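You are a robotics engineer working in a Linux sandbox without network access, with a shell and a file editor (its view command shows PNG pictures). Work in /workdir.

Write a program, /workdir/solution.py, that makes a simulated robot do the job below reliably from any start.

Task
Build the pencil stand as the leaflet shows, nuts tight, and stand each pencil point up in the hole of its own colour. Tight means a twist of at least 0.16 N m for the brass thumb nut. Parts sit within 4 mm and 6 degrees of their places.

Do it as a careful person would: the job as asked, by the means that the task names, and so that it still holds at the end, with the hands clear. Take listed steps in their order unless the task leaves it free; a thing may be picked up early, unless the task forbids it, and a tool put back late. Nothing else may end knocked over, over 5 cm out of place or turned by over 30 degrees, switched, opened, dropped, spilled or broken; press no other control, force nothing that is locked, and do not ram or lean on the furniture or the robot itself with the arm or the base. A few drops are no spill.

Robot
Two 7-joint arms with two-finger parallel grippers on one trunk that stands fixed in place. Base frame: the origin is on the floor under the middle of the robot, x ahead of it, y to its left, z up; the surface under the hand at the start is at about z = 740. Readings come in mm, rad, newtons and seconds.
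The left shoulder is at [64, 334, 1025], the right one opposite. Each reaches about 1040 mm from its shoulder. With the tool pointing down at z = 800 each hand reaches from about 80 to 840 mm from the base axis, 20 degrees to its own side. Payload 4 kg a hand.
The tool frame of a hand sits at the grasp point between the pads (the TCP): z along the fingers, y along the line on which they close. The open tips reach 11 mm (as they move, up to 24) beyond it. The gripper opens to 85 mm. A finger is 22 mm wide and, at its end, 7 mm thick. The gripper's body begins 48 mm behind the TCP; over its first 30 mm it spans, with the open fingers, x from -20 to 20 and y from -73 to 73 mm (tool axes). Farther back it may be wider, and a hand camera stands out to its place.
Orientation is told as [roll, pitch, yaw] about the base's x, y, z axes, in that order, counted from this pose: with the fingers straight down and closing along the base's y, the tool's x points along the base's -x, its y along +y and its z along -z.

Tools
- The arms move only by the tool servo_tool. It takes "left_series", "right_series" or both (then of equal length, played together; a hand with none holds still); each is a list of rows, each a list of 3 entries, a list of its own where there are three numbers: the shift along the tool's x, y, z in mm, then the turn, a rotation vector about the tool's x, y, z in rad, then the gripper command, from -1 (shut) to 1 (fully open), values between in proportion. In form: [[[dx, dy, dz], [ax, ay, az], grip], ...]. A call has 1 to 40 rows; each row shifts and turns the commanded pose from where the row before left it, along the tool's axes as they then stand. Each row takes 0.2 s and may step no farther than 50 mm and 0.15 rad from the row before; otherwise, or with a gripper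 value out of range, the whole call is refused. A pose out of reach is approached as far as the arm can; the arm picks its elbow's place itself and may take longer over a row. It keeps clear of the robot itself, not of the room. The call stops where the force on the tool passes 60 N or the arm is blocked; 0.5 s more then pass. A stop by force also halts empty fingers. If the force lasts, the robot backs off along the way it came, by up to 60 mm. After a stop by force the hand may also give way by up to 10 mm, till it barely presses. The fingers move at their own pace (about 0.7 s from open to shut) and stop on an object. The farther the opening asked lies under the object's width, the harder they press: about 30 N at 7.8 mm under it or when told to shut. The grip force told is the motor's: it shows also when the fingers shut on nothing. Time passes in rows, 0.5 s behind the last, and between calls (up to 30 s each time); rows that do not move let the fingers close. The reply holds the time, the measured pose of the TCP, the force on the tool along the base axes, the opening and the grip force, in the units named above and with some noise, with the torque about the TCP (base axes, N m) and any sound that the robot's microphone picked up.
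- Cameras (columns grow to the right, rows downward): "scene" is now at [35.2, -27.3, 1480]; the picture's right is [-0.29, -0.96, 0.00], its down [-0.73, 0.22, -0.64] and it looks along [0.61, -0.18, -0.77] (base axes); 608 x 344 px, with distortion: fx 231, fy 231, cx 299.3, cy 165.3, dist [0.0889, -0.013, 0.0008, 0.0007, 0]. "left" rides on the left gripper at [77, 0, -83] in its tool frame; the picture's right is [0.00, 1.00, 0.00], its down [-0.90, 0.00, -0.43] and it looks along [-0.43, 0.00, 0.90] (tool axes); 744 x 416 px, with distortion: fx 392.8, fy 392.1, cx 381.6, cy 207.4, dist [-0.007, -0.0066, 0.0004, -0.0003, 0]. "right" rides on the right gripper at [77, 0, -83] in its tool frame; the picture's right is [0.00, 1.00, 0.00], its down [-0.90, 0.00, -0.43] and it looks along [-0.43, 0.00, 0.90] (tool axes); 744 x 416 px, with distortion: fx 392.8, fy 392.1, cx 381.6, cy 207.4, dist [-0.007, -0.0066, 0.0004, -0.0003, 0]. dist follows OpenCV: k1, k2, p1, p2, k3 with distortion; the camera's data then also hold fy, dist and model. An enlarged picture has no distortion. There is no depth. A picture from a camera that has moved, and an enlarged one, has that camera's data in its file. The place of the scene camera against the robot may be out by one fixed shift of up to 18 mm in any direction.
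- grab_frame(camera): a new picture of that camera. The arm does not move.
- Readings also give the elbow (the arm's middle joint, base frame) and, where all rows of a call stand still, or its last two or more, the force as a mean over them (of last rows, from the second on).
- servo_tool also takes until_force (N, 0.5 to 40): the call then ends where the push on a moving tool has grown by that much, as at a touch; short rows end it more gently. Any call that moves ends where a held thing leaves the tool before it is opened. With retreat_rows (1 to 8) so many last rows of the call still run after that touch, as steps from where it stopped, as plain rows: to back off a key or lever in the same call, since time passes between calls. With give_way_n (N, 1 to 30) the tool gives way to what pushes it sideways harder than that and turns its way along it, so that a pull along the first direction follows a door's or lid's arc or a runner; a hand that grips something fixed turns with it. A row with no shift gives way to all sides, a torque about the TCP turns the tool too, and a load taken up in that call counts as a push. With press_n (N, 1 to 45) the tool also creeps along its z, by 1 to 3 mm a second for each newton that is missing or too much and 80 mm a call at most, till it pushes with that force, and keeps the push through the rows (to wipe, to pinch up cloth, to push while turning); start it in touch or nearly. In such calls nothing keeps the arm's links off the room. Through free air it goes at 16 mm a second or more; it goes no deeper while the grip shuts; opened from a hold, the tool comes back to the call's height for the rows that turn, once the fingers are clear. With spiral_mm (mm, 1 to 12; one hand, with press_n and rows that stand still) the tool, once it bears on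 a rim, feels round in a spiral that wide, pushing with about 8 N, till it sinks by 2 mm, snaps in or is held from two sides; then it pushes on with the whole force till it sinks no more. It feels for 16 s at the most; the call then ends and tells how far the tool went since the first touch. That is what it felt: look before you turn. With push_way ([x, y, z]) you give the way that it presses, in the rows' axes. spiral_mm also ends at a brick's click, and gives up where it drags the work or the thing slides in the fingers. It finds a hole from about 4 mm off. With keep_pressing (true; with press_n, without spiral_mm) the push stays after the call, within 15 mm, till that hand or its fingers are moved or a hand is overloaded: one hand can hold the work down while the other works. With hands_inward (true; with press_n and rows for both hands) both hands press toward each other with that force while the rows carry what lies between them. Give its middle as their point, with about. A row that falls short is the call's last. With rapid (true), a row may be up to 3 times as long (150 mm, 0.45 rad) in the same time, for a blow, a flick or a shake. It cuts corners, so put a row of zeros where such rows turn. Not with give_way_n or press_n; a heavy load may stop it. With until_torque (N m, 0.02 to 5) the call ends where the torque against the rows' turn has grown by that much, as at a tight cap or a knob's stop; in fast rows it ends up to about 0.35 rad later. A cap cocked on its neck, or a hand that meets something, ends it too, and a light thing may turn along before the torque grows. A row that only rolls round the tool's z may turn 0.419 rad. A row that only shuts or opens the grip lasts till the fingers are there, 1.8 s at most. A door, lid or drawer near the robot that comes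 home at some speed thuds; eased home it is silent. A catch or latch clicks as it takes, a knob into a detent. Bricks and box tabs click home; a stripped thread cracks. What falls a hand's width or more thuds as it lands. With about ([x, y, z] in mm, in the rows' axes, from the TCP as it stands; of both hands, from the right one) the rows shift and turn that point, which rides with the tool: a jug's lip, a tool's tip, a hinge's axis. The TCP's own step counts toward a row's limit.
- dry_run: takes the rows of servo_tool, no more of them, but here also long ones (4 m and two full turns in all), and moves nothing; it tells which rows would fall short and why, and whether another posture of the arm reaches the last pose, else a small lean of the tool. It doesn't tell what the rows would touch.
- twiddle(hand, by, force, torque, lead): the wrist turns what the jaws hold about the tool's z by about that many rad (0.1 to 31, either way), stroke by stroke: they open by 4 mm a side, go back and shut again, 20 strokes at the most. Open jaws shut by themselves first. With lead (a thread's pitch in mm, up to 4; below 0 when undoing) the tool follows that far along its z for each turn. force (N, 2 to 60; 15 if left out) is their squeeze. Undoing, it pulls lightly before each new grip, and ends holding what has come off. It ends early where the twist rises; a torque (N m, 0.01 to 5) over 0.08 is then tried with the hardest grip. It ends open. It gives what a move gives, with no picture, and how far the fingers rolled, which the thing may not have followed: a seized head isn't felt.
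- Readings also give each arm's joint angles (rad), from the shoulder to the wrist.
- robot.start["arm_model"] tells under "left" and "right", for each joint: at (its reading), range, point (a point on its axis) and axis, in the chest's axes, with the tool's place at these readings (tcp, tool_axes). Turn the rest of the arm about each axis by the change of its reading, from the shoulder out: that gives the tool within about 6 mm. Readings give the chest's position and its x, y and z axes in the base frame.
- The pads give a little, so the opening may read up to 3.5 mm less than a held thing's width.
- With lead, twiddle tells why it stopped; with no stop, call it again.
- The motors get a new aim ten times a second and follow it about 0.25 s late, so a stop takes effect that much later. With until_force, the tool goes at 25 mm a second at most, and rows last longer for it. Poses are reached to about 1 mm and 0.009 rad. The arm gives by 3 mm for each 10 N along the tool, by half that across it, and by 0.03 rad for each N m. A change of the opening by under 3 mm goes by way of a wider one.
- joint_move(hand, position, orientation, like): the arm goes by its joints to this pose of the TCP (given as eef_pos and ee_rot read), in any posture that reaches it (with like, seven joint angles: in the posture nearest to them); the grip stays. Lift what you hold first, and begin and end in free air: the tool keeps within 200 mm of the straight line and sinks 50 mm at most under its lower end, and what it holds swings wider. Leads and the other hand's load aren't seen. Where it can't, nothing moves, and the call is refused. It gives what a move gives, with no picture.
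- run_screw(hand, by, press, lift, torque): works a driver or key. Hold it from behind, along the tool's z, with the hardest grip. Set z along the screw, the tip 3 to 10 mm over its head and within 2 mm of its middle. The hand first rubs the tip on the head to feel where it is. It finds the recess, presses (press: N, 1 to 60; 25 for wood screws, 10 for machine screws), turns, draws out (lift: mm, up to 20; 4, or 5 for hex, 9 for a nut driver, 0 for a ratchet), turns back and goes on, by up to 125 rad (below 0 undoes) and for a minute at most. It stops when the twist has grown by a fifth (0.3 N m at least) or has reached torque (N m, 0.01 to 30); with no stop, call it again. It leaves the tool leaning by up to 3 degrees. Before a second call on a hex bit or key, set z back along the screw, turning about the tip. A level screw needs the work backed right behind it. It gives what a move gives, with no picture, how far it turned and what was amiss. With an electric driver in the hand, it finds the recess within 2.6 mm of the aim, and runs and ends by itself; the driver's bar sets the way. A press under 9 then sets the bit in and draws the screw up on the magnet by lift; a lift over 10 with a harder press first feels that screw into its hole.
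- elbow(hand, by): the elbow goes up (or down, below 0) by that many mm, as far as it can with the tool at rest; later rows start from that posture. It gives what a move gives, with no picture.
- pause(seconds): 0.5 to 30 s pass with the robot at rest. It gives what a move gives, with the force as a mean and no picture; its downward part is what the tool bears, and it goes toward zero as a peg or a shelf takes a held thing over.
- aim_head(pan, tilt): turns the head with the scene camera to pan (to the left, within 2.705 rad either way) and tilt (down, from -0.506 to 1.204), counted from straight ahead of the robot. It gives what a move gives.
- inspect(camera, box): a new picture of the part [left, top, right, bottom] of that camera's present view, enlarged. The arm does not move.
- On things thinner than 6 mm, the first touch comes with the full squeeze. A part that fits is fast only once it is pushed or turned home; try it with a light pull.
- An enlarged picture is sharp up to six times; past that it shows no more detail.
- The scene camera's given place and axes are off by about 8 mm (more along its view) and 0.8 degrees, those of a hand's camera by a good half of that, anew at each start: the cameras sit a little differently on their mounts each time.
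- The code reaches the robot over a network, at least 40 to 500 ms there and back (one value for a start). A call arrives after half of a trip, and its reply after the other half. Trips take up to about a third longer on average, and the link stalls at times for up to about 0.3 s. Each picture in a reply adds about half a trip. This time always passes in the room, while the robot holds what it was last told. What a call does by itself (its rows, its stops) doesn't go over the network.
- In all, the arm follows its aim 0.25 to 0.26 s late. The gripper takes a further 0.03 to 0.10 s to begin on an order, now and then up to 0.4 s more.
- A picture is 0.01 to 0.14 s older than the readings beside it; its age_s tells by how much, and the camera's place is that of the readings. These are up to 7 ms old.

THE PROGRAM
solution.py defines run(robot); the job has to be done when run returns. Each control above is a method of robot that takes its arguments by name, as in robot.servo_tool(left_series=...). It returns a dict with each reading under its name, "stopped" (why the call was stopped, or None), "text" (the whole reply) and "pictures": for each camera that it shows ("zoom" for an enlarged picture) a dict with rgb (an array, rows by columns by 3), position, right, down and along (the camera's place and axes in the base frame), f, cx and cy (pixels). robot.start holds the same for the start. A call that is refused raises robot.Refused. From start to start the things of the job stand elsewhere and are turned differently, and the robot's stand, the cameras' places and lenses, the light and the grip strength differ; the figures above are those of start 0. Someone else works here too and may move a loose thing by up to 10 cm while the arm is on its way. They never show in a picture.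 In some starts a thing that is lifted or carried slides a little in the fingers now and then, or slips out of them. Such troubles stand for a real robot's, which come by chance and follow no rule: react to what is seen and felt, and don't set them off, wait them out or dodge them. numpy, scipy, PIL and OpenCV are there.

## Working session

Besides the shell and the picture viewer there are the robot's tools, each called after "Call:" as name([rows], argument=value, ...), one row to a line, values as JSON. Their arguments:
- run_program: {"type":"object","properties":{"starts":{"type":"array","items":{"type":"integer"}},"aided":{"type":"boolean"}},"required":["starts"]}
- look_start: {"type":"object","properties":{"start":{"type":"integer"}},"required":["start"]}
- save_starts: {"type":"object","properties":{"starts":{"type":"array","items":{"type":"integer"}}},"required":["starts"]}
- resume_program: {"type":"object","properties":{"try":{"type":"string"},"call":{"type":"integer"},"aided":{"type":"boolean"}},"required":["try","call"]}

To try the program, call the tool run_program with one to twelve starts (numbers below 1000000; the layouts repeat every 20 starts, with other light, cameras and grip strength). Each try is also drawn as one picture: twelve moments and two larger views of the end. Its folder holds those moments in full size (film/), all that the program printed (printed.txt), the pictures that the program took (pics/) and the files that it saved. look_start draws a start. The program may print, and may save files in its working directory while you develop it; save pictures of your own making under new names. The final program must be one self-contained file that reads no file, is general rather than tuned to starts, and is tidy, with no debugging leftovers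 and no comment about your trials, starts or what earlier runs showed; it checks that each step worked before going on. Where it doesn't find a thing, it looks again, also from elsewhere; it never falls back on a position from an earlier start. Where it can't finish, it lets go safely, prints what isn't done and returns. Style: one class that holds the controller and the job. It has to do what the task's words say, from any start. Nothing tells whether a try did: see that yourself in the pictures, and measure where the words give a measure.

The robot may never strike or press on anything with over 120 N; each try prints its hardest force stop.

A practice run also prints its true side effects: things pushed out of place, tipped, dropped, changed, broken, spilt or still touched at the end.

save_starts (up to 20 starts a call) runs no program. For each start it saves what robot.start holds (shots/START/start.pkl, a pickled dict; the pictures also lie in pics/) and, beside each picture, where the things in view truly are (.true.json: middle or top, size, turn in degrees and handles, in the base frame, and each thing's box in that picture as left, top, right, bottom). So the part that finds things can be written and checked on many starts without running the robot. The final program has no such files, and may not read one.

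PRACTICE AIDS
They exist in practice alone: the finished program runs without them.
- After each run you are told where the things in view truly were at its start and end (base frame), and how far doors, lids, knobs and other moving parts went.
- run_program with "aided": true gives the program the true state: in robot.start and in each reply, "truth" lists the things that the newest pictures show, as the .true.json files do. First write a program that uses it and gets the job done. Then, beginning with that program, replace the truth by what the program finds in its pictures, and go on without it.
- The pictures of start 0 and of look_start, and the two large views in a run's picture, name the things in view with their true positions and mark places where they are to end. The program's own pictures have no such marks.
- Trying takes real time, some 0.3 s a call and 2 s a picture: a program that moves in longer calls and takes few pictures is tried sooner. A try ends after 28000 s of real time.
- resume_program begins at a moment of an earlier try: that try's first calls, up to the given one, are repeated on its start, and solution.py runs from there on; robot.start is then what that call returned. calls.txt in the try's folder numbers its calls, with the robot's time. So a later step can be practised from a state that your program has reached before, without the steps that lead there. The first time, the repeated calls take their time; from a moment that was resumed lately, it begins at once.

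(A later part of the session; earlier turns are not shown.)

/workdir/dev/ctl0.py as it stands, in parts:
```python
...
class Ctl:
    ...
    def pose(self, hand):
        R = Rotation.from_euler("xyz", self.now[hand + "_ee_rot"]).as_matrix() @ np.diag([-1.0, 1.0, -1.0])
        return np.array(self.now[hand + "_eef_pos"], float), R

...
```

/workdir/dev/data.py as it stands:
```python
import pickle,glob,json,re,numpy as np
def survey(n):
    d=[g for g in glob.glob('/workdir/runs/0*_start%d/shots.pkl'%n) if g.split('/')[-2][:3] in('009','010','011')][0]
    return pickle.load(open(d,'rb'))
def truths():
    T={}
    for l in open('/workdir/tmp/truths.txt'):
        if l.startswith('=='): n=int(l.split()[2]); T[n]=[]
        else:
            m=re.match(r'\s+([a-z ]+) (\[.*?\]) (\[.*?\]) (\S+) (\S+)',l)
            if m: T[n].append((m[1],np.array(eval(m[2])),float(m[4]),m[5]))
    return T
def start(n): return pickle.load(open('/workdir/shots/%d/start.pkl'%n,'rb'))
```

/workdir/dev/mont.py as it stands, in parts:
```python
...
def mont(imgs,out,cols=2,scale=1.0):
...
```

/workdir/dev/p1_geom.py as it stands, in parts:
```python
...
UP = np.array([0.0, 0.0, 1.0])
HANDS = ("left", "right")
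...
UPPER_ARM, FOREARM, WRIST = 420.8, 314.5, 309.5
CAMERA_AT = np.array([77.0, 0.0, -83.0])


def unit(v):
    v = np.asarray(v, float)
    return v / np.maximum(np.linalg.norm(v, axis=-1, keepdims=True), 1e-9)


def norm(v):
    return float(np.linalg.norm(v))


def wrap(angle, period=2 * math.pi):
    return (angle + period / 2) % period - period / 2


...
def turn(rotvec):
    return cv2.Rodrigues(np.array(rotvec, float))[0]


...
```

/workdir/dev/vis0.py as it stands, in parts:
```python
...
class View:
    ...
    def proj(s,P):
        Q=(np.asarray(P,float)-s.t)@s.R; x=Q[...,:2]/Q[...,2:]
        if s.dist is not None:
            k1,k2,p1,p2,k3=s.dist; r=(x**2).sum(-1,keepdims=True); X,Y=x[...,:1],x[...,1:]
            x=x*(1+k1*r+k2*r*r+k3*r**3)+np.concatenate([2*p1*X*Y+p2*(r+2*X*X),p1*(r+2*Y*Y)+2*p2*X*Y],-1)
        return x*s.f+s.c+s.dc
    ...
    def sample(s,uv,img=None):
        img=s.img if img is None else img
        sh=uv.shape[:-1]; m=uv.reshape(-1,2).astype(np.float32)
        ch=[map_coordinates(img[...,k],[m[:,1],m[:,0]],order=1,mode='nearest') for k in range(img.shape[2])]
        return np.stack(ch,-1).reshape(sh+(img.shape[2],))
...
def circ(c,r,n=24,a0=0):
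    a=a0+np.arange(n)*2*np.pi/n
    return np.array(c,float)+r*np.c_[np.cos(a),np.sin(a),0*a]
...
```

View /workdir/tmp/m.png

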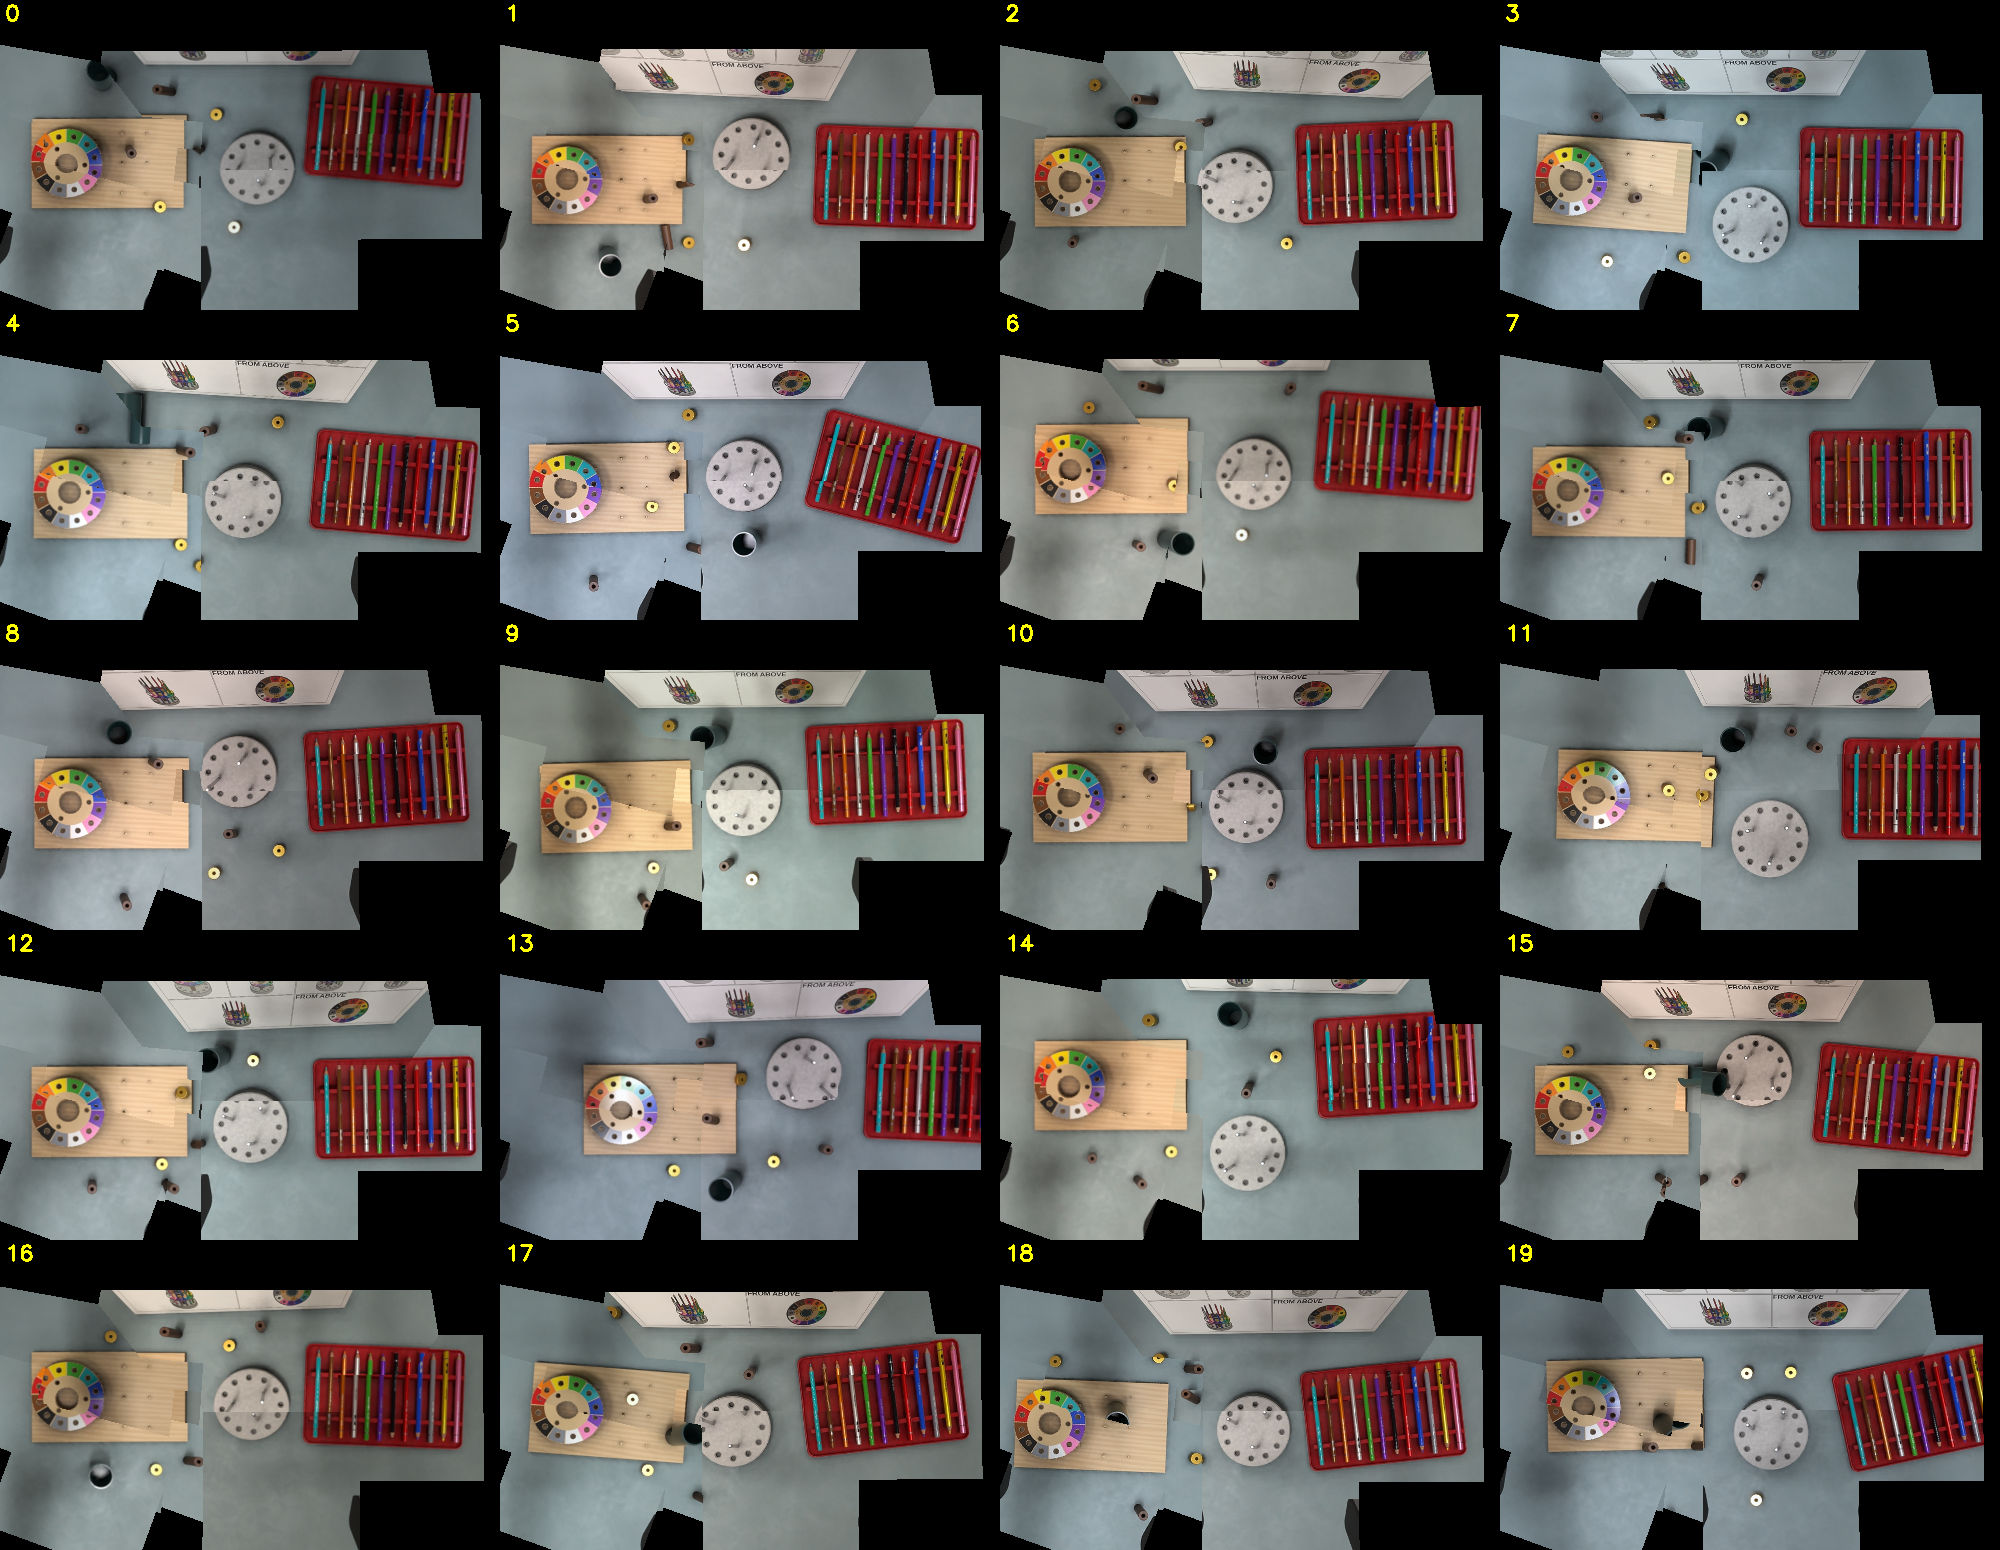

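```bash
cd /workdir; python3 - <<'E'
import sys; sys.path.insert(0,'dev')
from data import *; from mont import mont; from vis0 import *
np.set_printoptions(suppress=True,linewidth=200)
# table-normalised ring paints
T=truths()
def table(s):
    im=s['rgb'][::4,::4].reshape(-1,3).astype(float)+1; im=im[im.min(1)>60]
    ch=np.log(im[:,[0,2]]/im[:,1:2]); H,a,b=np.histogram2d(*ch.T,bins=60,range=[[-.3,.3]]*2); H=cv2.GaussianBlur(H,(0,0),1.5)
    i,j=np.unravel_index(H.argmax(),H.shape); ok=np.hypot(ch[:,0]-a[i]-.005,ch[:,1]-b[j]-.005)<.03
    return np.median(im[ok],0)
A=[]
for n in range(20):
    S=survey(n); g=np.array([120,132,134])/((table(S[0])+table(S[2]))/2)
    t=[t for t in T[n] if 'ring' in t[0]][0]; G=t[1]
    v=View(S[2]); row=[]
    from scipy.optimize import minimize
    # rough alignment on hue
    for k in range(12):
        a=np.radians(t[2]+90-30*k)+np.radians([-8,8,-8,8,0]); r=np.array([52,52,62,62,65])
        row.append(np.median(v.sample(v.proj(np.c_[G[0]+r*np.cos(a),G[1]+r*np.sin(a),np.full(5,768)])),0)*g)
    row.append(np.median(v.sample(v.proj(circ([G[0],G[1],768],31))),0)*g)
    A.append(row)
print(np.median(A,0).round())
E
```

```text
[[171.  49.  50.]
 [196. 108.  40.]
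 [192. 168.  33.]
 [ 61. 122.  46.]
 [ 43. 125. 130.]
 [ 59.  75. 154.]
 [111.  77. 148.]
 [204. 126. 165.]
 [205. 203. 205.]
 [131. 132. 135.]
 [ 56.  49.  48.]
 [110.  73.  52.]
 [188. 161. 128.]]
```

```bash
cd /workdir; cat > dev/p2_vision.py <<'E'

# Pictures. A view is one picture with its camera's place and the camera's shared corrections.

def make_view(picture, camera):
    u, _, vt = np.linalg.svd(np.c_[picture["right"], picture["down"], picture["along"]])
    return Item(image=cv2.GaussianBlur(picture["rgb"].astype(np.float32), (0, 0), 0.9), camera=camera,
                place=np.array(picture["position"], float), axes=u @ vt, f=picture["f"],
                middle=np.array([picture["cx"], picture["cy"]]))


def eye(view):
    return view.place + view.axes @ view.camera.mount[:3]


def sight(view):
    return view.axes @ turn(view.camera.mount[3:] / 1000)


def project(view, points):
    q = (points - eye(view)) @ sight(view)
    return q[..., :2] / np.maximum(q[..., 2:], 1.0) * view.f + view.middle


def ray(view, pixels):
    q = (np.asarray(pixels, float) - view.middle) / view.f
    return np.concatenate([q, np.ones_like(q[..., :1])], -1) @ sight(view).T


def at_height(view, pixels, z):
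    d = ray(view, pixels)
    return eye(view) + d * (z - eye(view)[2]) / np.minimum(d[..., 2:], -0.01)


def inside(view, pixels, margin=1):
    size = np.array(view.image.shape[1::-1])
    return np.all((pixels >= margin) & (pixels <= size - 1 - margin), -1)


def sample(image, pixels):
    grid = pixels.reshape(-1, pixels.shape[-2], 2).astype(np.float32)
    values = cv2.remap(image, grid, None, cv2.INTER_LINEAR, borderMode=cv2.BORDER_REPLICATE)
    return values.reshape(pixels.shape[:-1] + image.shape[2:])


def balanced(view):
    return view.image * view.camera.gain


def table_colour(view):
    """The colour of the commonest tint in the picture."""
    colours = view.image[::4, ::4].reshape(-1, 3)
    colours = colours[colours.min(1) > 60]
    tint = np.log(colours[:, [0, 2]] / colours[:, 1:2])
    counts, red, blue = np.histogram2d(*tint.T, bins=60, range=[[-0.3, 0.3]] * 2)
    i, j = np.unravel_index(cv2.GaussianBlur(counts, (0, 0), 1.5).argmax(), counts.shape)
    return np.median(colours[np.hypot(tint[:, 0] - red[i] - 0.005, tint[:, 1] - blue[j] - 0.005) < 0.03], 0)


def floor_plan(centre, half, step):
    """A level grid of points; its columns run along x and its rows along y."""
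    x, y = np.meshgrid(*[np.arange(-h, h + step / 2, step) for h in np.broadcast_to(half, 2)])
    return np.stack([x, y, 0 * x], -1) + centre


def around(centre, radius, angles):
    angles = np.asarray(angles, float)
    return centre + radius * np.stack([np.cos(angles), np.sin(angles), 0 * angles], -1)


def circles(centres, radius, count=20):
    """Points and tangents of level circles."""
    angles = np.arange(count) * 2 * math.pi / count
    points = around(np.reshape(centres, (-1, 1, 3)), radius, angles)
    return points.reshape(-1, 3), np.tile(around(0, 1, angles + math.pi / 2), (len(points), 1))


def find_edges(view, points, tangents, reach, strength):
    """Searches across an outline, within reach (mm), for the best edge at each point."""
    pixels = project(view, points)
    along = unit(project(view, points + 0.1 * tangents) - pixels)
    outward = np.c_[-along[:, 1], along[:, 0]]
    scale = view.f / norm(points.mean(0) - eye(view))
    steps = np.arange(-reach * scale - 2, reach * scale + 2.5, 0.5)
    profile = sample(balanced(view), pixels[:, None] + outward[:, None] * steps[:, None])
    score = strength(profile[:, :-4], profile[:, 4:]) * np.exp(-0.3 * (steps[2:-2] / steps[0]) ** 2)
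    k, i = score[:, 1:-1].argmax(1) + 1, np.arange(len(points))
    a, b, c = score[i, k - 1], score[i, k], score[i, k + 1]
    shift = steps[k + 2] + np.clip((a - c) / (4 * np.minimum(a - 2 * b + c, -1e-6)), -0.5, 0.5)
    weight = np.clip(b / 12, 0, 1) * (b >= np.maximum(a, c)) * inside(view, pixels, 3)
    return pixels + outward * shift[:, None], outward / scale, weight


def contrast(inner, outer):
    return np.linalg.norm(outer - inner, axis=-1) / 1.7


def darker_inside(inner, outer):
    return (outer - inner).mean(-1)


def fit_outline(views, outline, guess, slack, reaches, strength=contrast, camera=None):
    """Fits outline(x, view) to the edges in the views; with camera, its mount is fitted too.

    Returns x and the share of the outline that lies on an edge."""
    n = len(guess)
    x = np.r_[guess, camera.mount if camera else []]
    prior, slack = x.copy(), np.r_[slack, [5.0] * 3 + [10.0] * 3 if camera else []]

    def misses(x):
        if camera:
            camera.mount = x[n:].copy()
        return np.concatenate([((project(v, outline(x[:n], v)[0]) - found) * outward).sum(1)
                               for v, (found, outward, _) in zip(views, edges)])

    for reach in reaches:
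        edges = [find_edges(v, *outline(x[:n], v), reach, strength) for v in views]
        weight, soft = np.concatenate([e[2] for e in edges]), max(reach / 4, 0.2)
        for _ in range(3):
            miss = misses(x)
            slope = np.stack([(misses(x + 1e-3 * d) - miss) / 1e-3 for d in np.eye(len(x))], 1)
            trust = weight / (soft ** 2 + miss ** 2)
            x = x - np.linalg.solve(slope.T * trust @ slope + np.diag(slack ** -2.0),
                                    slope.T @ (trust * miss) + (x - prior) / slack ** 2)
        miss = misses(x)
    return x[:n], float(np.mean(weight * (np.abs(miss) < 0.6)))


# The base and the ring. A wheel's pose is x, y, z of its top and the angle of its first (red) hole.

def holes_of(wheel):
    return around(wheel[:3], HOLE_CIRCLE, wheel[3] - np.arange(12) * math.pi / 6)


def studs_of(wheel):
    return around(wheel[:3], STUD_CIRCLE, wheel[3] - math.pi / 4 - np.arange(3) * 2 * math.pi / 3)


def wheel_pattern(kind, angle, step):
    grid = floor_plan(np.zeros(3), step * math.ceil(68 / step), step)
    radius = np.linalg.norm(grid, axis=-1)
    sector = np.round((angle - np.arctan2(grid[..., 1], grid[..., 0])) * 6 / math.pi).astype(int) % 12
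    pattern = np.array(list(PAINTS.values()), np.float32)[sector] if kind == "ring" else np.full(grid.shape, 175.0)
    pattern[np.linalg.norm(grid - holes_of(np.r_[0, 0, 0, angle])[sector], axis=-1) < 5] = (90, 80, 70)
    return cv2.GaussianBlur(pattern.astype(np.float32), (0, 0), 0.7), ((radius > 46) & (radius < 68)).astype(np.float32)


def match_wheel(view, kind, centre, half, step, angles):
    """The best match of the wheel's pattern within half (mm) of centre: its score and pose."""
    edge = math.ceil(68 / step)
    grid = floor_plan(np.asarray(centre, float), np.add(half, edge * step), step)
    pixels = project(view, grid)
    plan = sample(cv2.GaussianBlur(balanced(view), (0, 0), 0.3 * step * view.f / norm(eye(view) - centre)), pixels)
    plan[~inside(view, pixels)] = 150
    band = wheel_pattern(kind, 0, step)[1]
    spread = sum(cv2.matchTemplate(c * c, band, cv2.TM_CCORR) - cv2.matchTemplate(c, band, cv2.TM_CCORR) ** 2 / band.sum()
                 for c in cv2.split(plan - 128))
    best = -1.0, None
    for angle in angles:
        pattern = wheel_pattern(kind, angle, step)[0]
        pattern = (pattern - pattern[band > 0].mean(0)) * band[..., None]
        score = cv2.matchTemplate(plan, pattern / norm(pattern), cv2.TM_CCORR) / np.sqrt(np.abs(spread) + 50 * band.sum())
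        i, j = np.unravel_index(score.argmax(), score.shape)
        if score[i, j] > best[0]:
            best = float(score[i, j]), np.r_[grid[i + edge, j + edge], angle]
    return best


def find_wheel(view, kind, centre, half):
    angles = np.arange(0, 360, 10) if kind == "ring" else np.arange(0, 30, 3)
    _, wheel = match_wheel(view, kind, centre, half, 2.5, np.radians(angles))
    return match_wheel(view, kind, wheel[:3], 5, 1.0, wheel[3] + np.radians(np.arange(-7, 8)))


def fit_wheel(views, kind, sightings, camera=None):
    """The pose that explains the wheel's rough pose in each view, made exact on its edges."""
    period = 2 * math.pi if kind == "ring" else math.pi / 6
    first = sightings[0]
    seen = [project(v, holes_of(np.r_[s[:3], first[3] + wrap(s[3] - first[3], period)]))
            for v, s in zip(views, sightings)]
    slack = [20.0, 20.0, 5.0 if len(views) > 1 or camera else 0.01, 1.0]

    def misses(x):
        if camera:
            camera.mount = x[4:].copy()
        return np.concatenate([(project(v, holes_of(x)) - s).ravel() for v, s in zip(views, seen)]
                              + [(x[:4] - first) / slack, x[4:] / 3])

    def outline(x, view):
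        holes = circles(holes_of(x) - UP * CHAMFER[kind], HOLE_RADIUS)
        return holes if kind == "base" else [np.vstack(pair) for pair in zip(holes, circles(x[:3], 45.0, 120))]

    wheel = least_squares(lambda x: misses(x), np.r_[first, camera.mount if camera else []]).x
    misses(wheel)
    return fit_outline(views, outline, wheel[:4], slack, (1.5, 1, 0.6, 0.6),
                       contrast if kind == "ring" else darker_inside, camera)
E
cat >> dev/p1_geom.py <<'E'
E
python3 - <<'E'
s=open('/workdir/dev/p1_geom.py').read()
s=s.replace('''CAMERA_AT = np.array([77.0, 0.0, -83.0])
''','''CAMERA_AT = np.array([77.0, 0.0, -83.0])
TABLE_COLOUR = np.array([120, 132, 134], np.float32)
HOLE_CIRCLE, HOLE_RADIUS, STUD_CIRCLE = 56.0, 4.65, 36.0
CHAMFER = {"base": 2.0, "ring": 1.2}
PAINTS = {"red": (171, 40, 40), "orange": (196, 108, 30), "yellow": (195, 170, 25), "green": (55, 125, 40),
          "teal": (35, 130, 135), "blue": (45, 70, 160), "purple": (108, 68, 150), "pink": (204, 126, 165),
          "white": (205, 203, 205), "grey": (128, 130, 135), "black": (45, 42, 42), "brown": (110, 70, 45)}
''')
open('/workdir/dev/p1_geom.py','w').write(s)
E
cat > dev/lib.py <<'E'
import sys,glob
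exec(''.join(open(f).read() for f in sorted(glob.glob('/workdir/dev/p[1-4]_*.py'))))
from data import *; from mont import mont
np.set_printoptions(suppress=True,linewidth=200)
E
cat > tmp/t1.py <<'E'
import sys,time; sys.path.insert(0,'dev')
from lib import *
T=truths(); C={}
for n in range(20):
    S=survey(n); cams={h:Item(mount=np.zeros(6),gain=np.ones(3,np.float32)) for h in HANDS}
    V=[make_view(s,cams[s['cam']]) for s in S]
    for h,(i,j) in zip(HANDS,((0,2),(1,3))): cams[h].gain=TABLE_COLOUR*2/(table_colour(V[i])+table_colour(V[j]))
    t0=time.time()
    B=[t for t in T[n] if 'base' in t[0]][0]; G=[t for t in T[n] if 'ring' in t[0]][0]
    sb,b=find_wheel(V[1],'base',[600,-200,767],250); sg,g=find_wheel(V[0],'ring',[600,100,768],250)
    bad=find_wheel(V[0],'base',[600,150,767],150)[0],find_wheel(V[1],'ring',[600,-350,768],200)[0]
    sb2=[find_wheel(v,'base',b[:3],25) for v in V[4:7]]; sg2=[find_wheel(v,'ring',g[:3],25) for v in V[9:12]]
    b,qb=fit_wheel(V[4:7],'base',[s[1] for s in sb2],cams['right']); g,qg=fit_wheel(V[9:12],'ring',[s[1] for s in sg2],cams['left'])
    s,bl=find_wheel(V[12],'base',b[:3],25); bl,ql=fit_wheel(V[12:],'base',[bl])
    print(n,np.round([sb,sg,*bad,min(s[0] for s in sb2),min(s[0] for s in sg2),qb,qg,ql],2),(b[:3]-[*B[1][:2],767]).round(1),round(wrap(math.degrees(b[3])-B[2],30),1),(g[:3]-[*G[1][:2],768]).round(1),round(wrap(math.degrees(g[3])-G[2]-90,360),1),(bl-b)[:2].round(1),round(time.time()-t0,1))
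    C[n]=(cams,b,g)
pickle.dump(C,open('tmp/calib.pkl','wb'))
print(np.std([c[0][h].mount for c in C.values() for h in HANDS],0),np.mean([c[0][h].mount for c in C.values() for h in HANDS],0))
E
python3 tmp/t1.py
```

```text
0 [0.87 0.94 0.19 0.53 0.84 0.6  0.96 0.67 0.82] [-0.3  0.9  0. ] -0.1 [-0.8 -1.2 -1. ] -0.0 [-1.5  0.1] 1.7
1 [0.86 0.94 0.2  0.48 0.8  0.59 0.94 0.55 0.64] [-0.5 -0.6 -0.4] 0.1 [ 1.1  0.1 -1.8] -0.3 [0.  0.8] 1.7
2 [0.9  0.95 0.23 0.48 0.86 0.64 0.96 0.65 0.84] [0.7 0.4 0.1] -0.2 [ 0.   0.9 -0.8] 0.6 [-2.2  2.1] 1.7
3 [0.85 0.96 0.21 0.5  0.79 0.65 0.93 0.66 0.77] [-0.8  0.2  0.3] 0.3 [-0.2 -0.8 -0.9] 0.0 [-0.9  0.2] 1.7
4 [0.87 0.96 0.21 0.47 0.79 0.66 0.97 0.73 0.88] [-1.6  0.7  0.2] -0.1 [-0.7  0.1 -0.2] 0.4 [-1.3  0.4] 1.7
5 [0.89 0.96 0.22 0.48 0.85 0.67 0.97 0.61 0.85] [-0.3  0.9 -0.1] -0.3 [-0.8 -0.2  0.2] 1.0 [-0.5  0. ] 1.7
6 [0.89 0.95 0.19 0.51 0.83 0.57 0.97 0.68 0.83] [-1.  -0.6 -0.2] -0.0 [-0.1 -0.3 -1.2] 0.0 [-0.3  0.5] 1.7
7 [0.88 0.95 0.19 0.5  0.8  0.57 0.94 0.39 0.72] [ 0.1 -0.3 -0.1] -1.0 [0.6 1.1 0.7] 11.1 [-0.3  4.8] 1.7
8 [0.86 0.96 0.21 0.49 0.82 0.63 0.94 0.71 0.84] [-0.5 -0.3  0.1] -0.4 [ 0.3 -0.1 -0.2] -0.4 [-0.7  1.3] 1.7
9 [0.91 0.92 0.2  0.53 0.8  0.53 0.94 0.57 0.72] [ 0.3 -0.6  0.1] -0.2 [ 0.5  0.8 -0.1] -0.1 [-1.5  2.9] 1.7
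10 [0.89 0.96 0.24 0.49 0.82 0.71 0.96 0.68 0.9 ] [ 0.6  0.2 -0. ] -0.3 [-0.9  0.5 -0.4] -0.3 [-2.7  0.8] 1.7
11 [0.81 0.96 0.22 0.46 0.67 0.59 0.96 0.39 0.73] [-0.2 -1.2 -0.1] 0.5 [ 0.8 -0.3 -0.8] 11.6 [0.6 3.6] 1.7
12 [0.89 0.96 0.21 0.47 0.81 0.65 0.96 0.72 0.88] [-0.5  0.7  1.2] -0.3 [-0.7 -0.4  1. ] 0.3 [-1.8  1. ] 1.7
13 [0.79 0.92 0.28 0.52 0.73 0.58 0.95 0.68 0.88] [ 0.4 -0.4 -0.8] -0.8 [ 0.4  0.5 -0.2] -0.4 [-1.1  1.5] 1.7
14 [0.85 0.95 0.19 0.48 0.8  0.62 0.94 0.67 0.81] [ 0.8  0.2 -0.5] -0.0 [-0.3  0.2 -1.6] 1.5 [-2.   1.3] 1.7
15 [0.54 0.96 0.23 0.52 0.58 0.66 0.9  0.65 0.74] [0.  0.1 0.2] -0.9 [-0.1 -0.2 -0.9] 0.5 [-1.3 -0.1] 1.7
16 [0.87 0.95 0.18 0.52 0.84 0.58 0.96 0.31 0.56] [-0.2 -1.2 -0.3] -0.6 [ 0.7  0.5 -0.2] 10.4 [-0.4  5.4] 1.7
17 [0.84 0.96 0.2  0.46 0.72 0.67 0.96 0.73 0.84] [ 0.5 -1.3  0.6] -0.8 [0.8 0.2 1.5] 0.4 [-1.1  2.7] 1.7
18 [0.85 0.94 0.21 0.5  0.62 0.6  0.74 0.61 0.75] [-0.1 -0.4  0.9] 0.5 [-0.5  0.3 -0.8] 0.7 [-1.9  1.9] 1.7
19 [0.84 0.96 0.19 0.51 0.81 0.59 0.96 0.68 0.83] [ 0.3 -0.5  0.2] -0.2 [0.1 0.2 0.4] -0.1 [-1.4  2.1] 1.7
[ 4.92301692  3.58368969  5.20434505  7.51043548 15.20118538 10.07455407] [ 0.87567078 -0.84970544 -1.68693312 -5.05157748 -1.04267488 -0.70909181]
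```

```bash
cd /workdir; python3 - <<'E'
s=open('/workdir/dev/p2_vision.py').read()
old=s[s.index('def wheel_pattern'):s.index('def find_wheel')]
new='''def without_glare(image, step):
    return image - cv2.GaussianBlur(image.mean(2), (0, 0), 4 / step)[..., None]


def wheel_pattern(kind, angle, step):
    grid = floor_plan(np.zeros(3), step * math.ceil(68 / step), step)
    radius = np.linalg.norm(grid, axis=-1)
    sector = np.round((angle - np.arctan2(grid[..., 1], grid[..., 0])) * 6 / math.pi).astype(int) % 12
    pattern = np.array(list(PAINTS.values()) if kind == "ring" else [(170, 165, 160)] * 12, np.float32)[sector]
    pattern[np.linalg.norm(grid - holes_of(np.r_[0, 0, 0, angle])[sector], axis=-1) < 5] = (85, 75, 65)
    return without_glare(cv2.GaussianBlur(pattern, (0, 0), 0.7), step), np.float32((radius > 46) & (radius < 66))


def match_wheel(view, kind, centre, half, step, angles):
    """The best match of the wheel's pattern within half (mm) of centre: its score and pose."""
    edge = math.ceil(68 / step)
    grid = floor_plan(np.asarray(centre, float), np.add(half, edge * step), step)
    pixels = project(view, grid)
    plan = sample(cv2.GaussianBlur(balanced(view), (0, 0), 0.3 * step * view.f / norm(eye(view) - centre)), pixels)
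    plan = without_glare(plan, step) * inside(view, pixels)[..., None]
    band = wheel_pattern(kind, 0, step)[1]
    spread = sum(cv2.matchTemplate(c * c, band, cv2.TM_CCORR) - cv2.matchTemplate(c, band, cv2.TM_CCORR) ** 2 / band.sum()
                 for c in cv2.split(plan))
    best = -1.0, None
    for angle in angles:
        pattern = wheel_pattern(kind, angle, step)[0]
        pattern = (pattern - pattern[band > 0].mean(0)) * band[..., None]
        score = cv2.matchTemplate(plan, pattern / norm(pattern), cv2.TM_CCORR) / np.sqrt(np.abs(spread) + 50 * band.sum())
        i, j = np.unravel_index(score.argmax(), score.shape)
        if score[i, j] > best[0]:
            best = float(score[i, j]), np.r_[grid[i + edge, j + edge], angle]
    return best


'''
open('/workdir/dev/p2_vision.py','w').write(s.replace(old,new))
E
python3 tmp/t1.py
```

```text
0 [0.8  0.94 0.19 0.51 0.79 0.81 0.96 0.66 0.82] [-0.3  0.9  0. ] -0.1 [-0.8 -1.1 -0.9] -0.1 [-1.5  0.1] 1.9
1 [0.77 0.94 0.18 0.51 0.74 0.77 0.94 0.61 0.66] [-0.5 -0.6 -0.4] 0.1 [ 0.7 -0.2 -2.3] 0.2 [-0.5  0.6] 1.8
2 [0.85 0.94 0.21 0.5  0.82 0.8  0.96 0.64 0.86] [0.7 0.4 0.1] -0.2 [ 0.   0.9 -0.7] 0.5 [-2.1  2. ] 1.8
3 [0.8  0.95 0.19 0.5  0.73 0.8  0.93 0.66 0.77] [-0.8  0.2  0.3] 0.3 [-0.2 -0.8 -0.9] 0.0 [-0.9  0.2] 1.9
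4 [0.81 0.95 0.2  0.49 0.7  0.84 0.97 0.73 0.88] [-1.6  0.7  0.2] -0.1 [-0.7  0.1 -0.1] 0.4 [-1.3  0.4] 1.9
5 [0.81 0.95 0.19 0.51 0.78 0.84 0.97 0.61 0.85] [-0.3  0.9 -0.1] -0.3 [-0.8 -0.2  0.1] 0.9 [-0.5  0. ] 1.8
6 [0.82 0.94 0.19 0.52 0.81 0.76 0.97 0.68 0.84] [-1.  -0.6 -0.2] -0.0 [-0.1 -0.3 -1.2] 0.0 [-0.3  0.5] 1.8
7 [0.82 0.95 0.19 0.5  0.8  0.79 0.94 0.68 0.88] [ 0.1 -0.3 -0.1] -1.0 [ 0.2  0.7 -0.1] 0.0 [-1.2  2.6] 1.8
8 [0.78 0.95 0.2  0.5  0.74 0.82 0.94 0.71 0.84] [-0.5 -0.3  0.1] -0.4 [ 0.4 -0.1 -0.2] -0.5 [-0.7  1.3] 1.8
9 [0.84 0.93 0.18 0.5  0.74 0.72 0.94 0.64 0.79] [ 0.3 -0.6  0.1] -0.2 [ 0.3  0.6 -0.4] 0.6 [-1.7  2.6] 1.8
10 [0.82 0.95 0.21 0.51 0.75 0.85 0.96 0.69 0.89] [ 0.6  0.2 -0. ] -0.3 [-0.9  0.5 -0.5] -0.3 [-2.7  0.8] 1.8
11 [0.72 0.95 0.22 0.58 0.54 0.78 0.97 0.66 0.88] [-0.2 -1.2 -0.1] 0.5 [ 0.5 -0.4 -1. ] 0.8 [-0.1  2.3] 1.9
12 [0.84 0.95 0.18 0.5  0.79 0.83 0.97 0.73 0.9 ] [-0.5  0.7  1.2] -0.3 [-0.6 -0.4  1.4] 0.1 [-1.8  0.9] 1.8
13 [0.76 0.94 0.24 0.62 0.6  0.75 0.95 0.68 0.88] [ 0.4 -0.4 -0.8] -0.8 [ 0.4  0.5 -0.2] -0.3 [-1.1  1.5] 1.8
14 [0.83 0.94 0.21 0.51 0.78 0.8  0.94 0.67 0.84] [ 0.8  0.2 -0.5] -0.0 [-0.3  0.2 -1.3] 1.2 [-2.   1.2] 1.8
15 [0.79 0.95 0.2  0.5  0.73 0.84 0.9  0.65 0.74] [0.  0.1 0.2] -0.9 [-0.1 -0.2 -0.8] 0.4 [-1.3 -0.1] 1.9
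16 [0.8  0.94 0.14 0.51 0.78 0.77 0.96 0.7  0.81] [-0.2 -1.2 -0.3] -0.6 [0.5 0.4 0.8] 0.4 [-0.4  2. ] 1.8
17 [0.75 0.95 0.2  0.49 0.6  0.85 0.96 0.73 0.83] [ 0.5 -1.3  0.6] -0.8 [0.9 0.2 1.4] 0.5 [-1.1  2.6] 1.8
18 [0.76 0.95 0.17 0.52 0.48 0.82 0.67 0.6  0.69] [-0.4 -0.6  2.4] 0.7 [-0.6  0.3 -0.9] 0.7 [-2.3  2.7] 1.8
19 [0.82 0.94 0.21 0.54 0.77 0.76 0.96 0.68 0.82] [ 0.3 -0.5  0.2] -0.2 [0.1 0.2 0.3] -0.3 [-1.3  2.1] 1.8
[2.37711971 3.70076931 5.11479722 7.61985521 5.62511244 8.64351167] [-0.12796242 -0.68705797 -1.46145284 -4.32913015  2.8060528   0.01202702]
```

```bash
cd /workdir; python3 - <<'E'
import sys; sys.path.insert(0,'dev')
from lib import *
C=pickle.load(open('tmp/calib.pkl','rb')); out=[]
for n in (18,11):
    S=survey(n); cams,b,g=C[n]
    for s in S[4:7]:
        v=make_view(s,cams['right']); im=s['rgb'].copy()
        for p in project(v,circles(holes_of(b)-UP*2,4.65)[0]): cv2.circle(im,tuple(int(round(x)) for x in p),0,(255,0,0))
        out.append(im); print(s.get('age_s'),s['read']['right_joint angles'],s['read']['time'],find_wheel(v,'base',b[:3],25))
    print(cams['right'])
mont(out,'tmp/m.png',3,.8)
E
```

```text
0.043 [0.939, 0.949, 0.447, 1.21, 0.29, 1.328, -2.068] 14.7 (0.7244753837585449, array([ 577.58768357, -209.59159638,  769.43537152,    0.45378561]))
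0.017 [-0.176, 0.796, -0.871, 1.192, 0.59, 1.403, -0.4] 18.5 (0.8350934386253357, array([ 576.58768357, -209.59159638,  769.43537152,    0.4712389 ]))
0.036 [-0.747, 1.382, -1.473, 1.168, 0.661, 1.44, 1.449] 21.8 (0.7224531173706055, array([ 576.58768357, -210.59159638,  769.43537152,    0.4712389 ]))
namespace(mount=array([  2.26869987, -14.67960846,  -9.21806018, -31.18372581,   3.59930549, -18.34255712]), gain=array([1.0282637, 1.0398923, 1.0559696], dtype=float32))
0.024 [1.066, 0.857, 0.569, 1.471, 0.225, 1.208, -2.091] 14.9 (0.7889679074287415, array([ 514.84395226, -240.202155  ,  766.85970203,    0.33161256]))
0.043 [-0.251, 0.614, -0.763, 1.456, 0.435, 1.246, -0.36] 18.6 (0.8487564921379089, array([ 515.84395226, -240.202155  ,  766.85970203,    0.33161256]))
0.041 [-0.937, 1.319, -1.429, 1.424, 0.6, 1.323, 1.436] 21.8 (0.793084979057312, array([ 515.84395226, -240.202155  ,  766.85970203,    0.34906585]))
namespace(mount=array([  0.56226082,  -1.24481987,  11.28227261,   1.37812994,  -2.78268555, -11.83296482]), gain=array([0.9891285 , 0.99628633, 1.0003066 ], dtype=float32))
```

View /workdir/tmp/m.png

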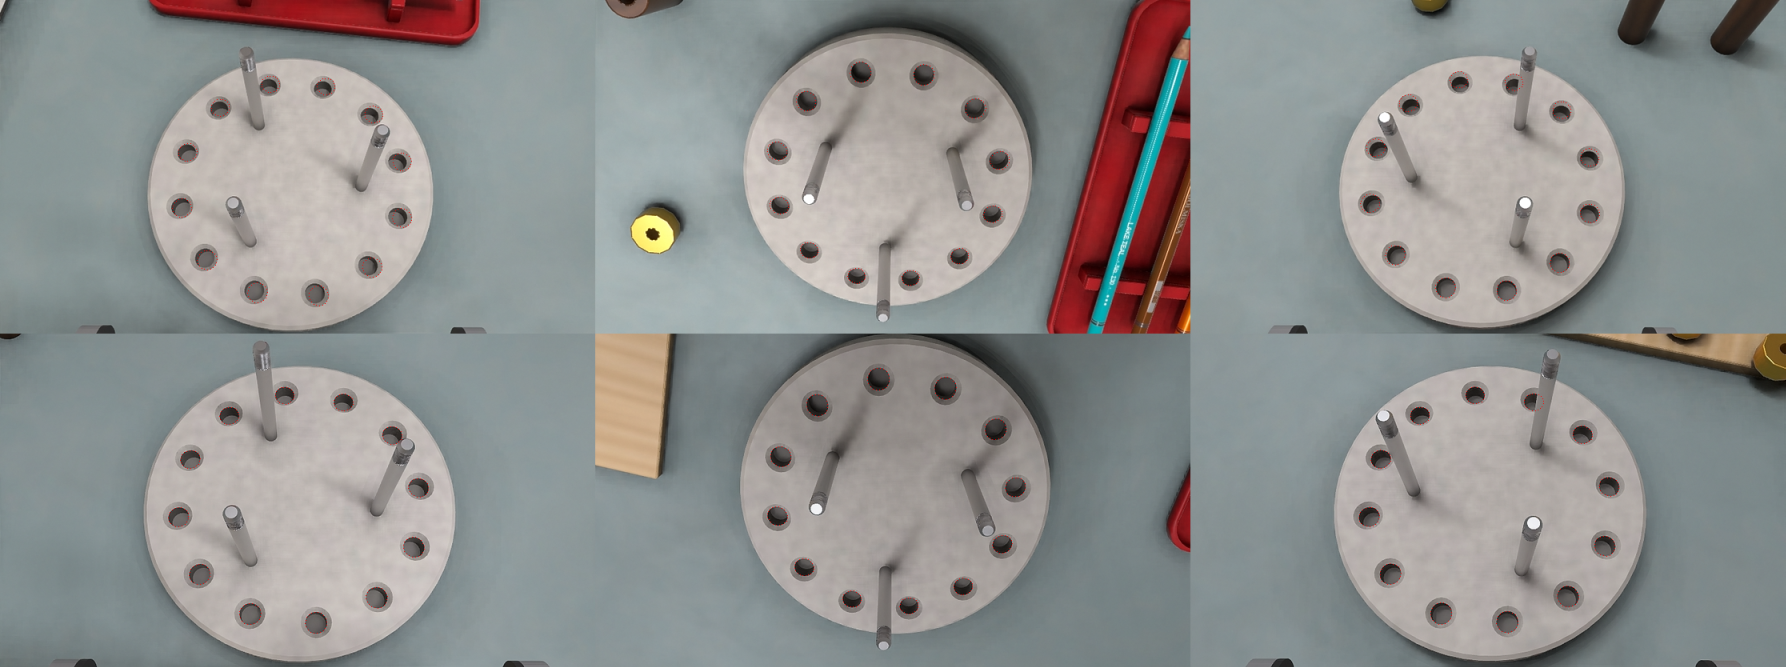

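```bash
cd /workdir; python3 - <<'E'
import sys; sys.path.insert(0,'dev')
from lib import *
S=pickle.load(open('runs/007_start0/shots.pkl','rb'))
print([(s['tag'],s['cam']) for s in S])
mont([s['rgb'] for s in S if s['tag'] in('nutz','spz','cupz')],'tmp/m.png',3,.8)
E
```

```text
[('full', 'left'), ('full', 'left'), ('ringz', 'left'), ('ringz', 'left'), ('ringz', 'left'), ('ringz', 'left'), ('ringz', 'left'), ('nut', 'left'), ('nutz', 'left'), ('nut', 'left'), ('nutz', 'left'), ('spz', 'left'), ('spz', 'left'), ('cupz', 'left'), ('cupz', 'left'), ('basel', 'left'), ('basel', 'left'), ('grip', 'left'), ('grip', 'left'), ('grip', 'left'), ('grip', 'left')]
```

View /workdir/tmp/m.png

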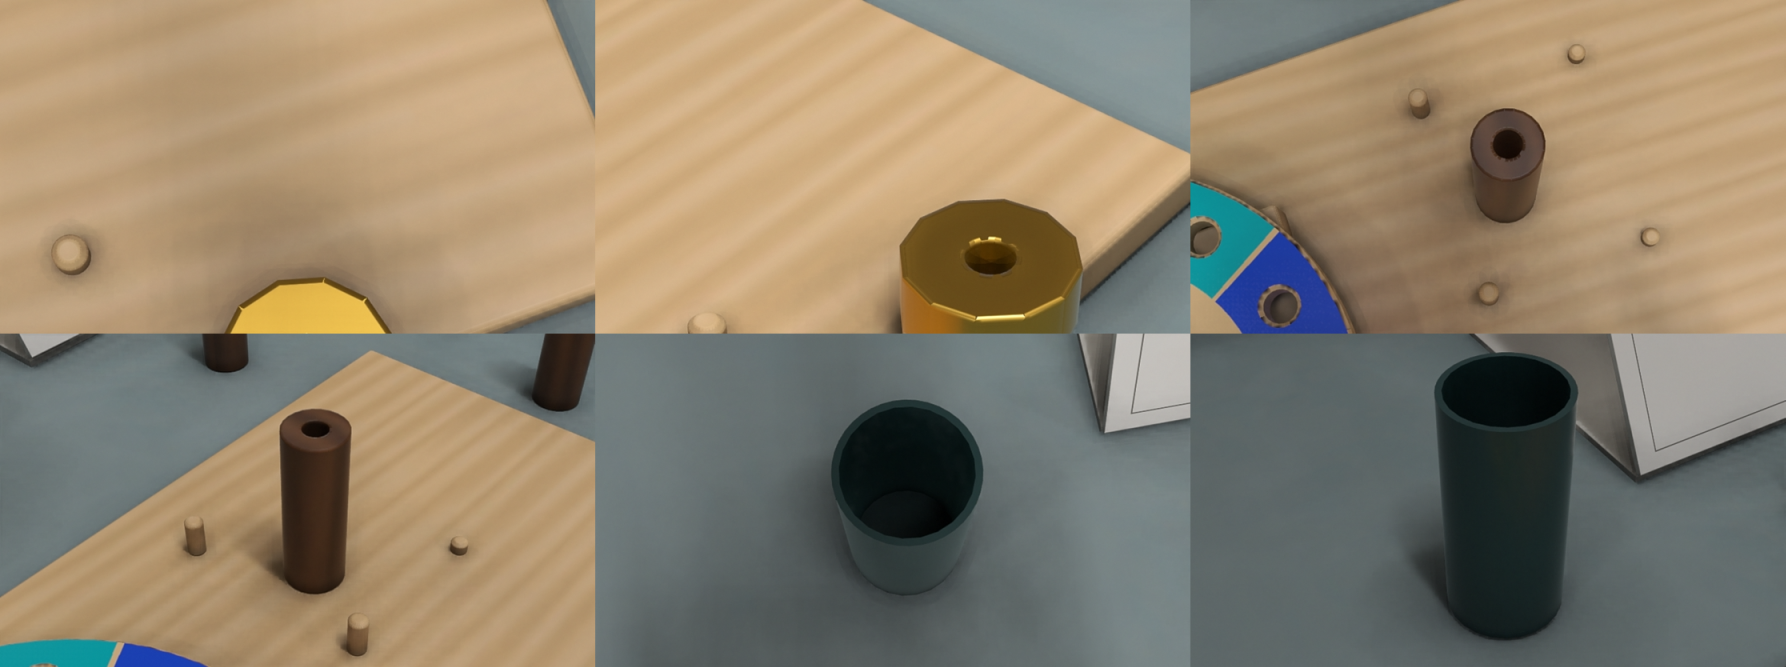

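```bash
cd /workdir; cat > dev/p3_parts.py <<'E'

# Spacers, nuts, cup and pencils are cylinders: a middle (at) and an axis toward the end that belongs on top.

def looks_like(kind, colours):
    r, g, b = np.moveaxis(colours + 2.0, -1, 0)
    if kind == "nut":
        return (g - b > 0.36 * r) & (g > 0.55 * r) & (g < 1.05 * r) & (r > 35)
    if kind == "spacer":
        return (r - g > 0.12 * r + 0.0012 * r * r) & (g > 0.48 * r) & (g - b < 0.28 * r) & (r < 140)
    if kind == "cup":
        return (g - r > 0.1 * g + 0.0012 * g * g) & (np.abs(g - b) < 0.15 * g + 2) & (g < 105)
    return (r > 2.2 * g) & (r > 2.2 * b) & (r > 40)
E
python3 - <<'E'
import sys; sys.path.insert(0,'dev')
from lib import *
C=pickle.load(open('tmp/calib.pkl','rb')); out=[]
for n,i in ((0,2),(1,0),(4,3),(5,1),(9,0),(13,1),(15,3),(17,2),(18,2),(19,0),(8,1),(6,0)):
    S=survey(n); s=S[i]; v=make_view(s,C[n][0][s['cam']]); im=(s['rgb']*.6).astype(np.uint8)
    for k,c in (('nut',(255,255,0)),('spacer',(255,0,255)),('cup',(0,255,255)),('tray',(255,0,0))): im[looks_like(k,balanced(v))]=c
    out.append(im)
mont(out,'tmp/m.png',3,.85)
E
```

```text
(no output)
```

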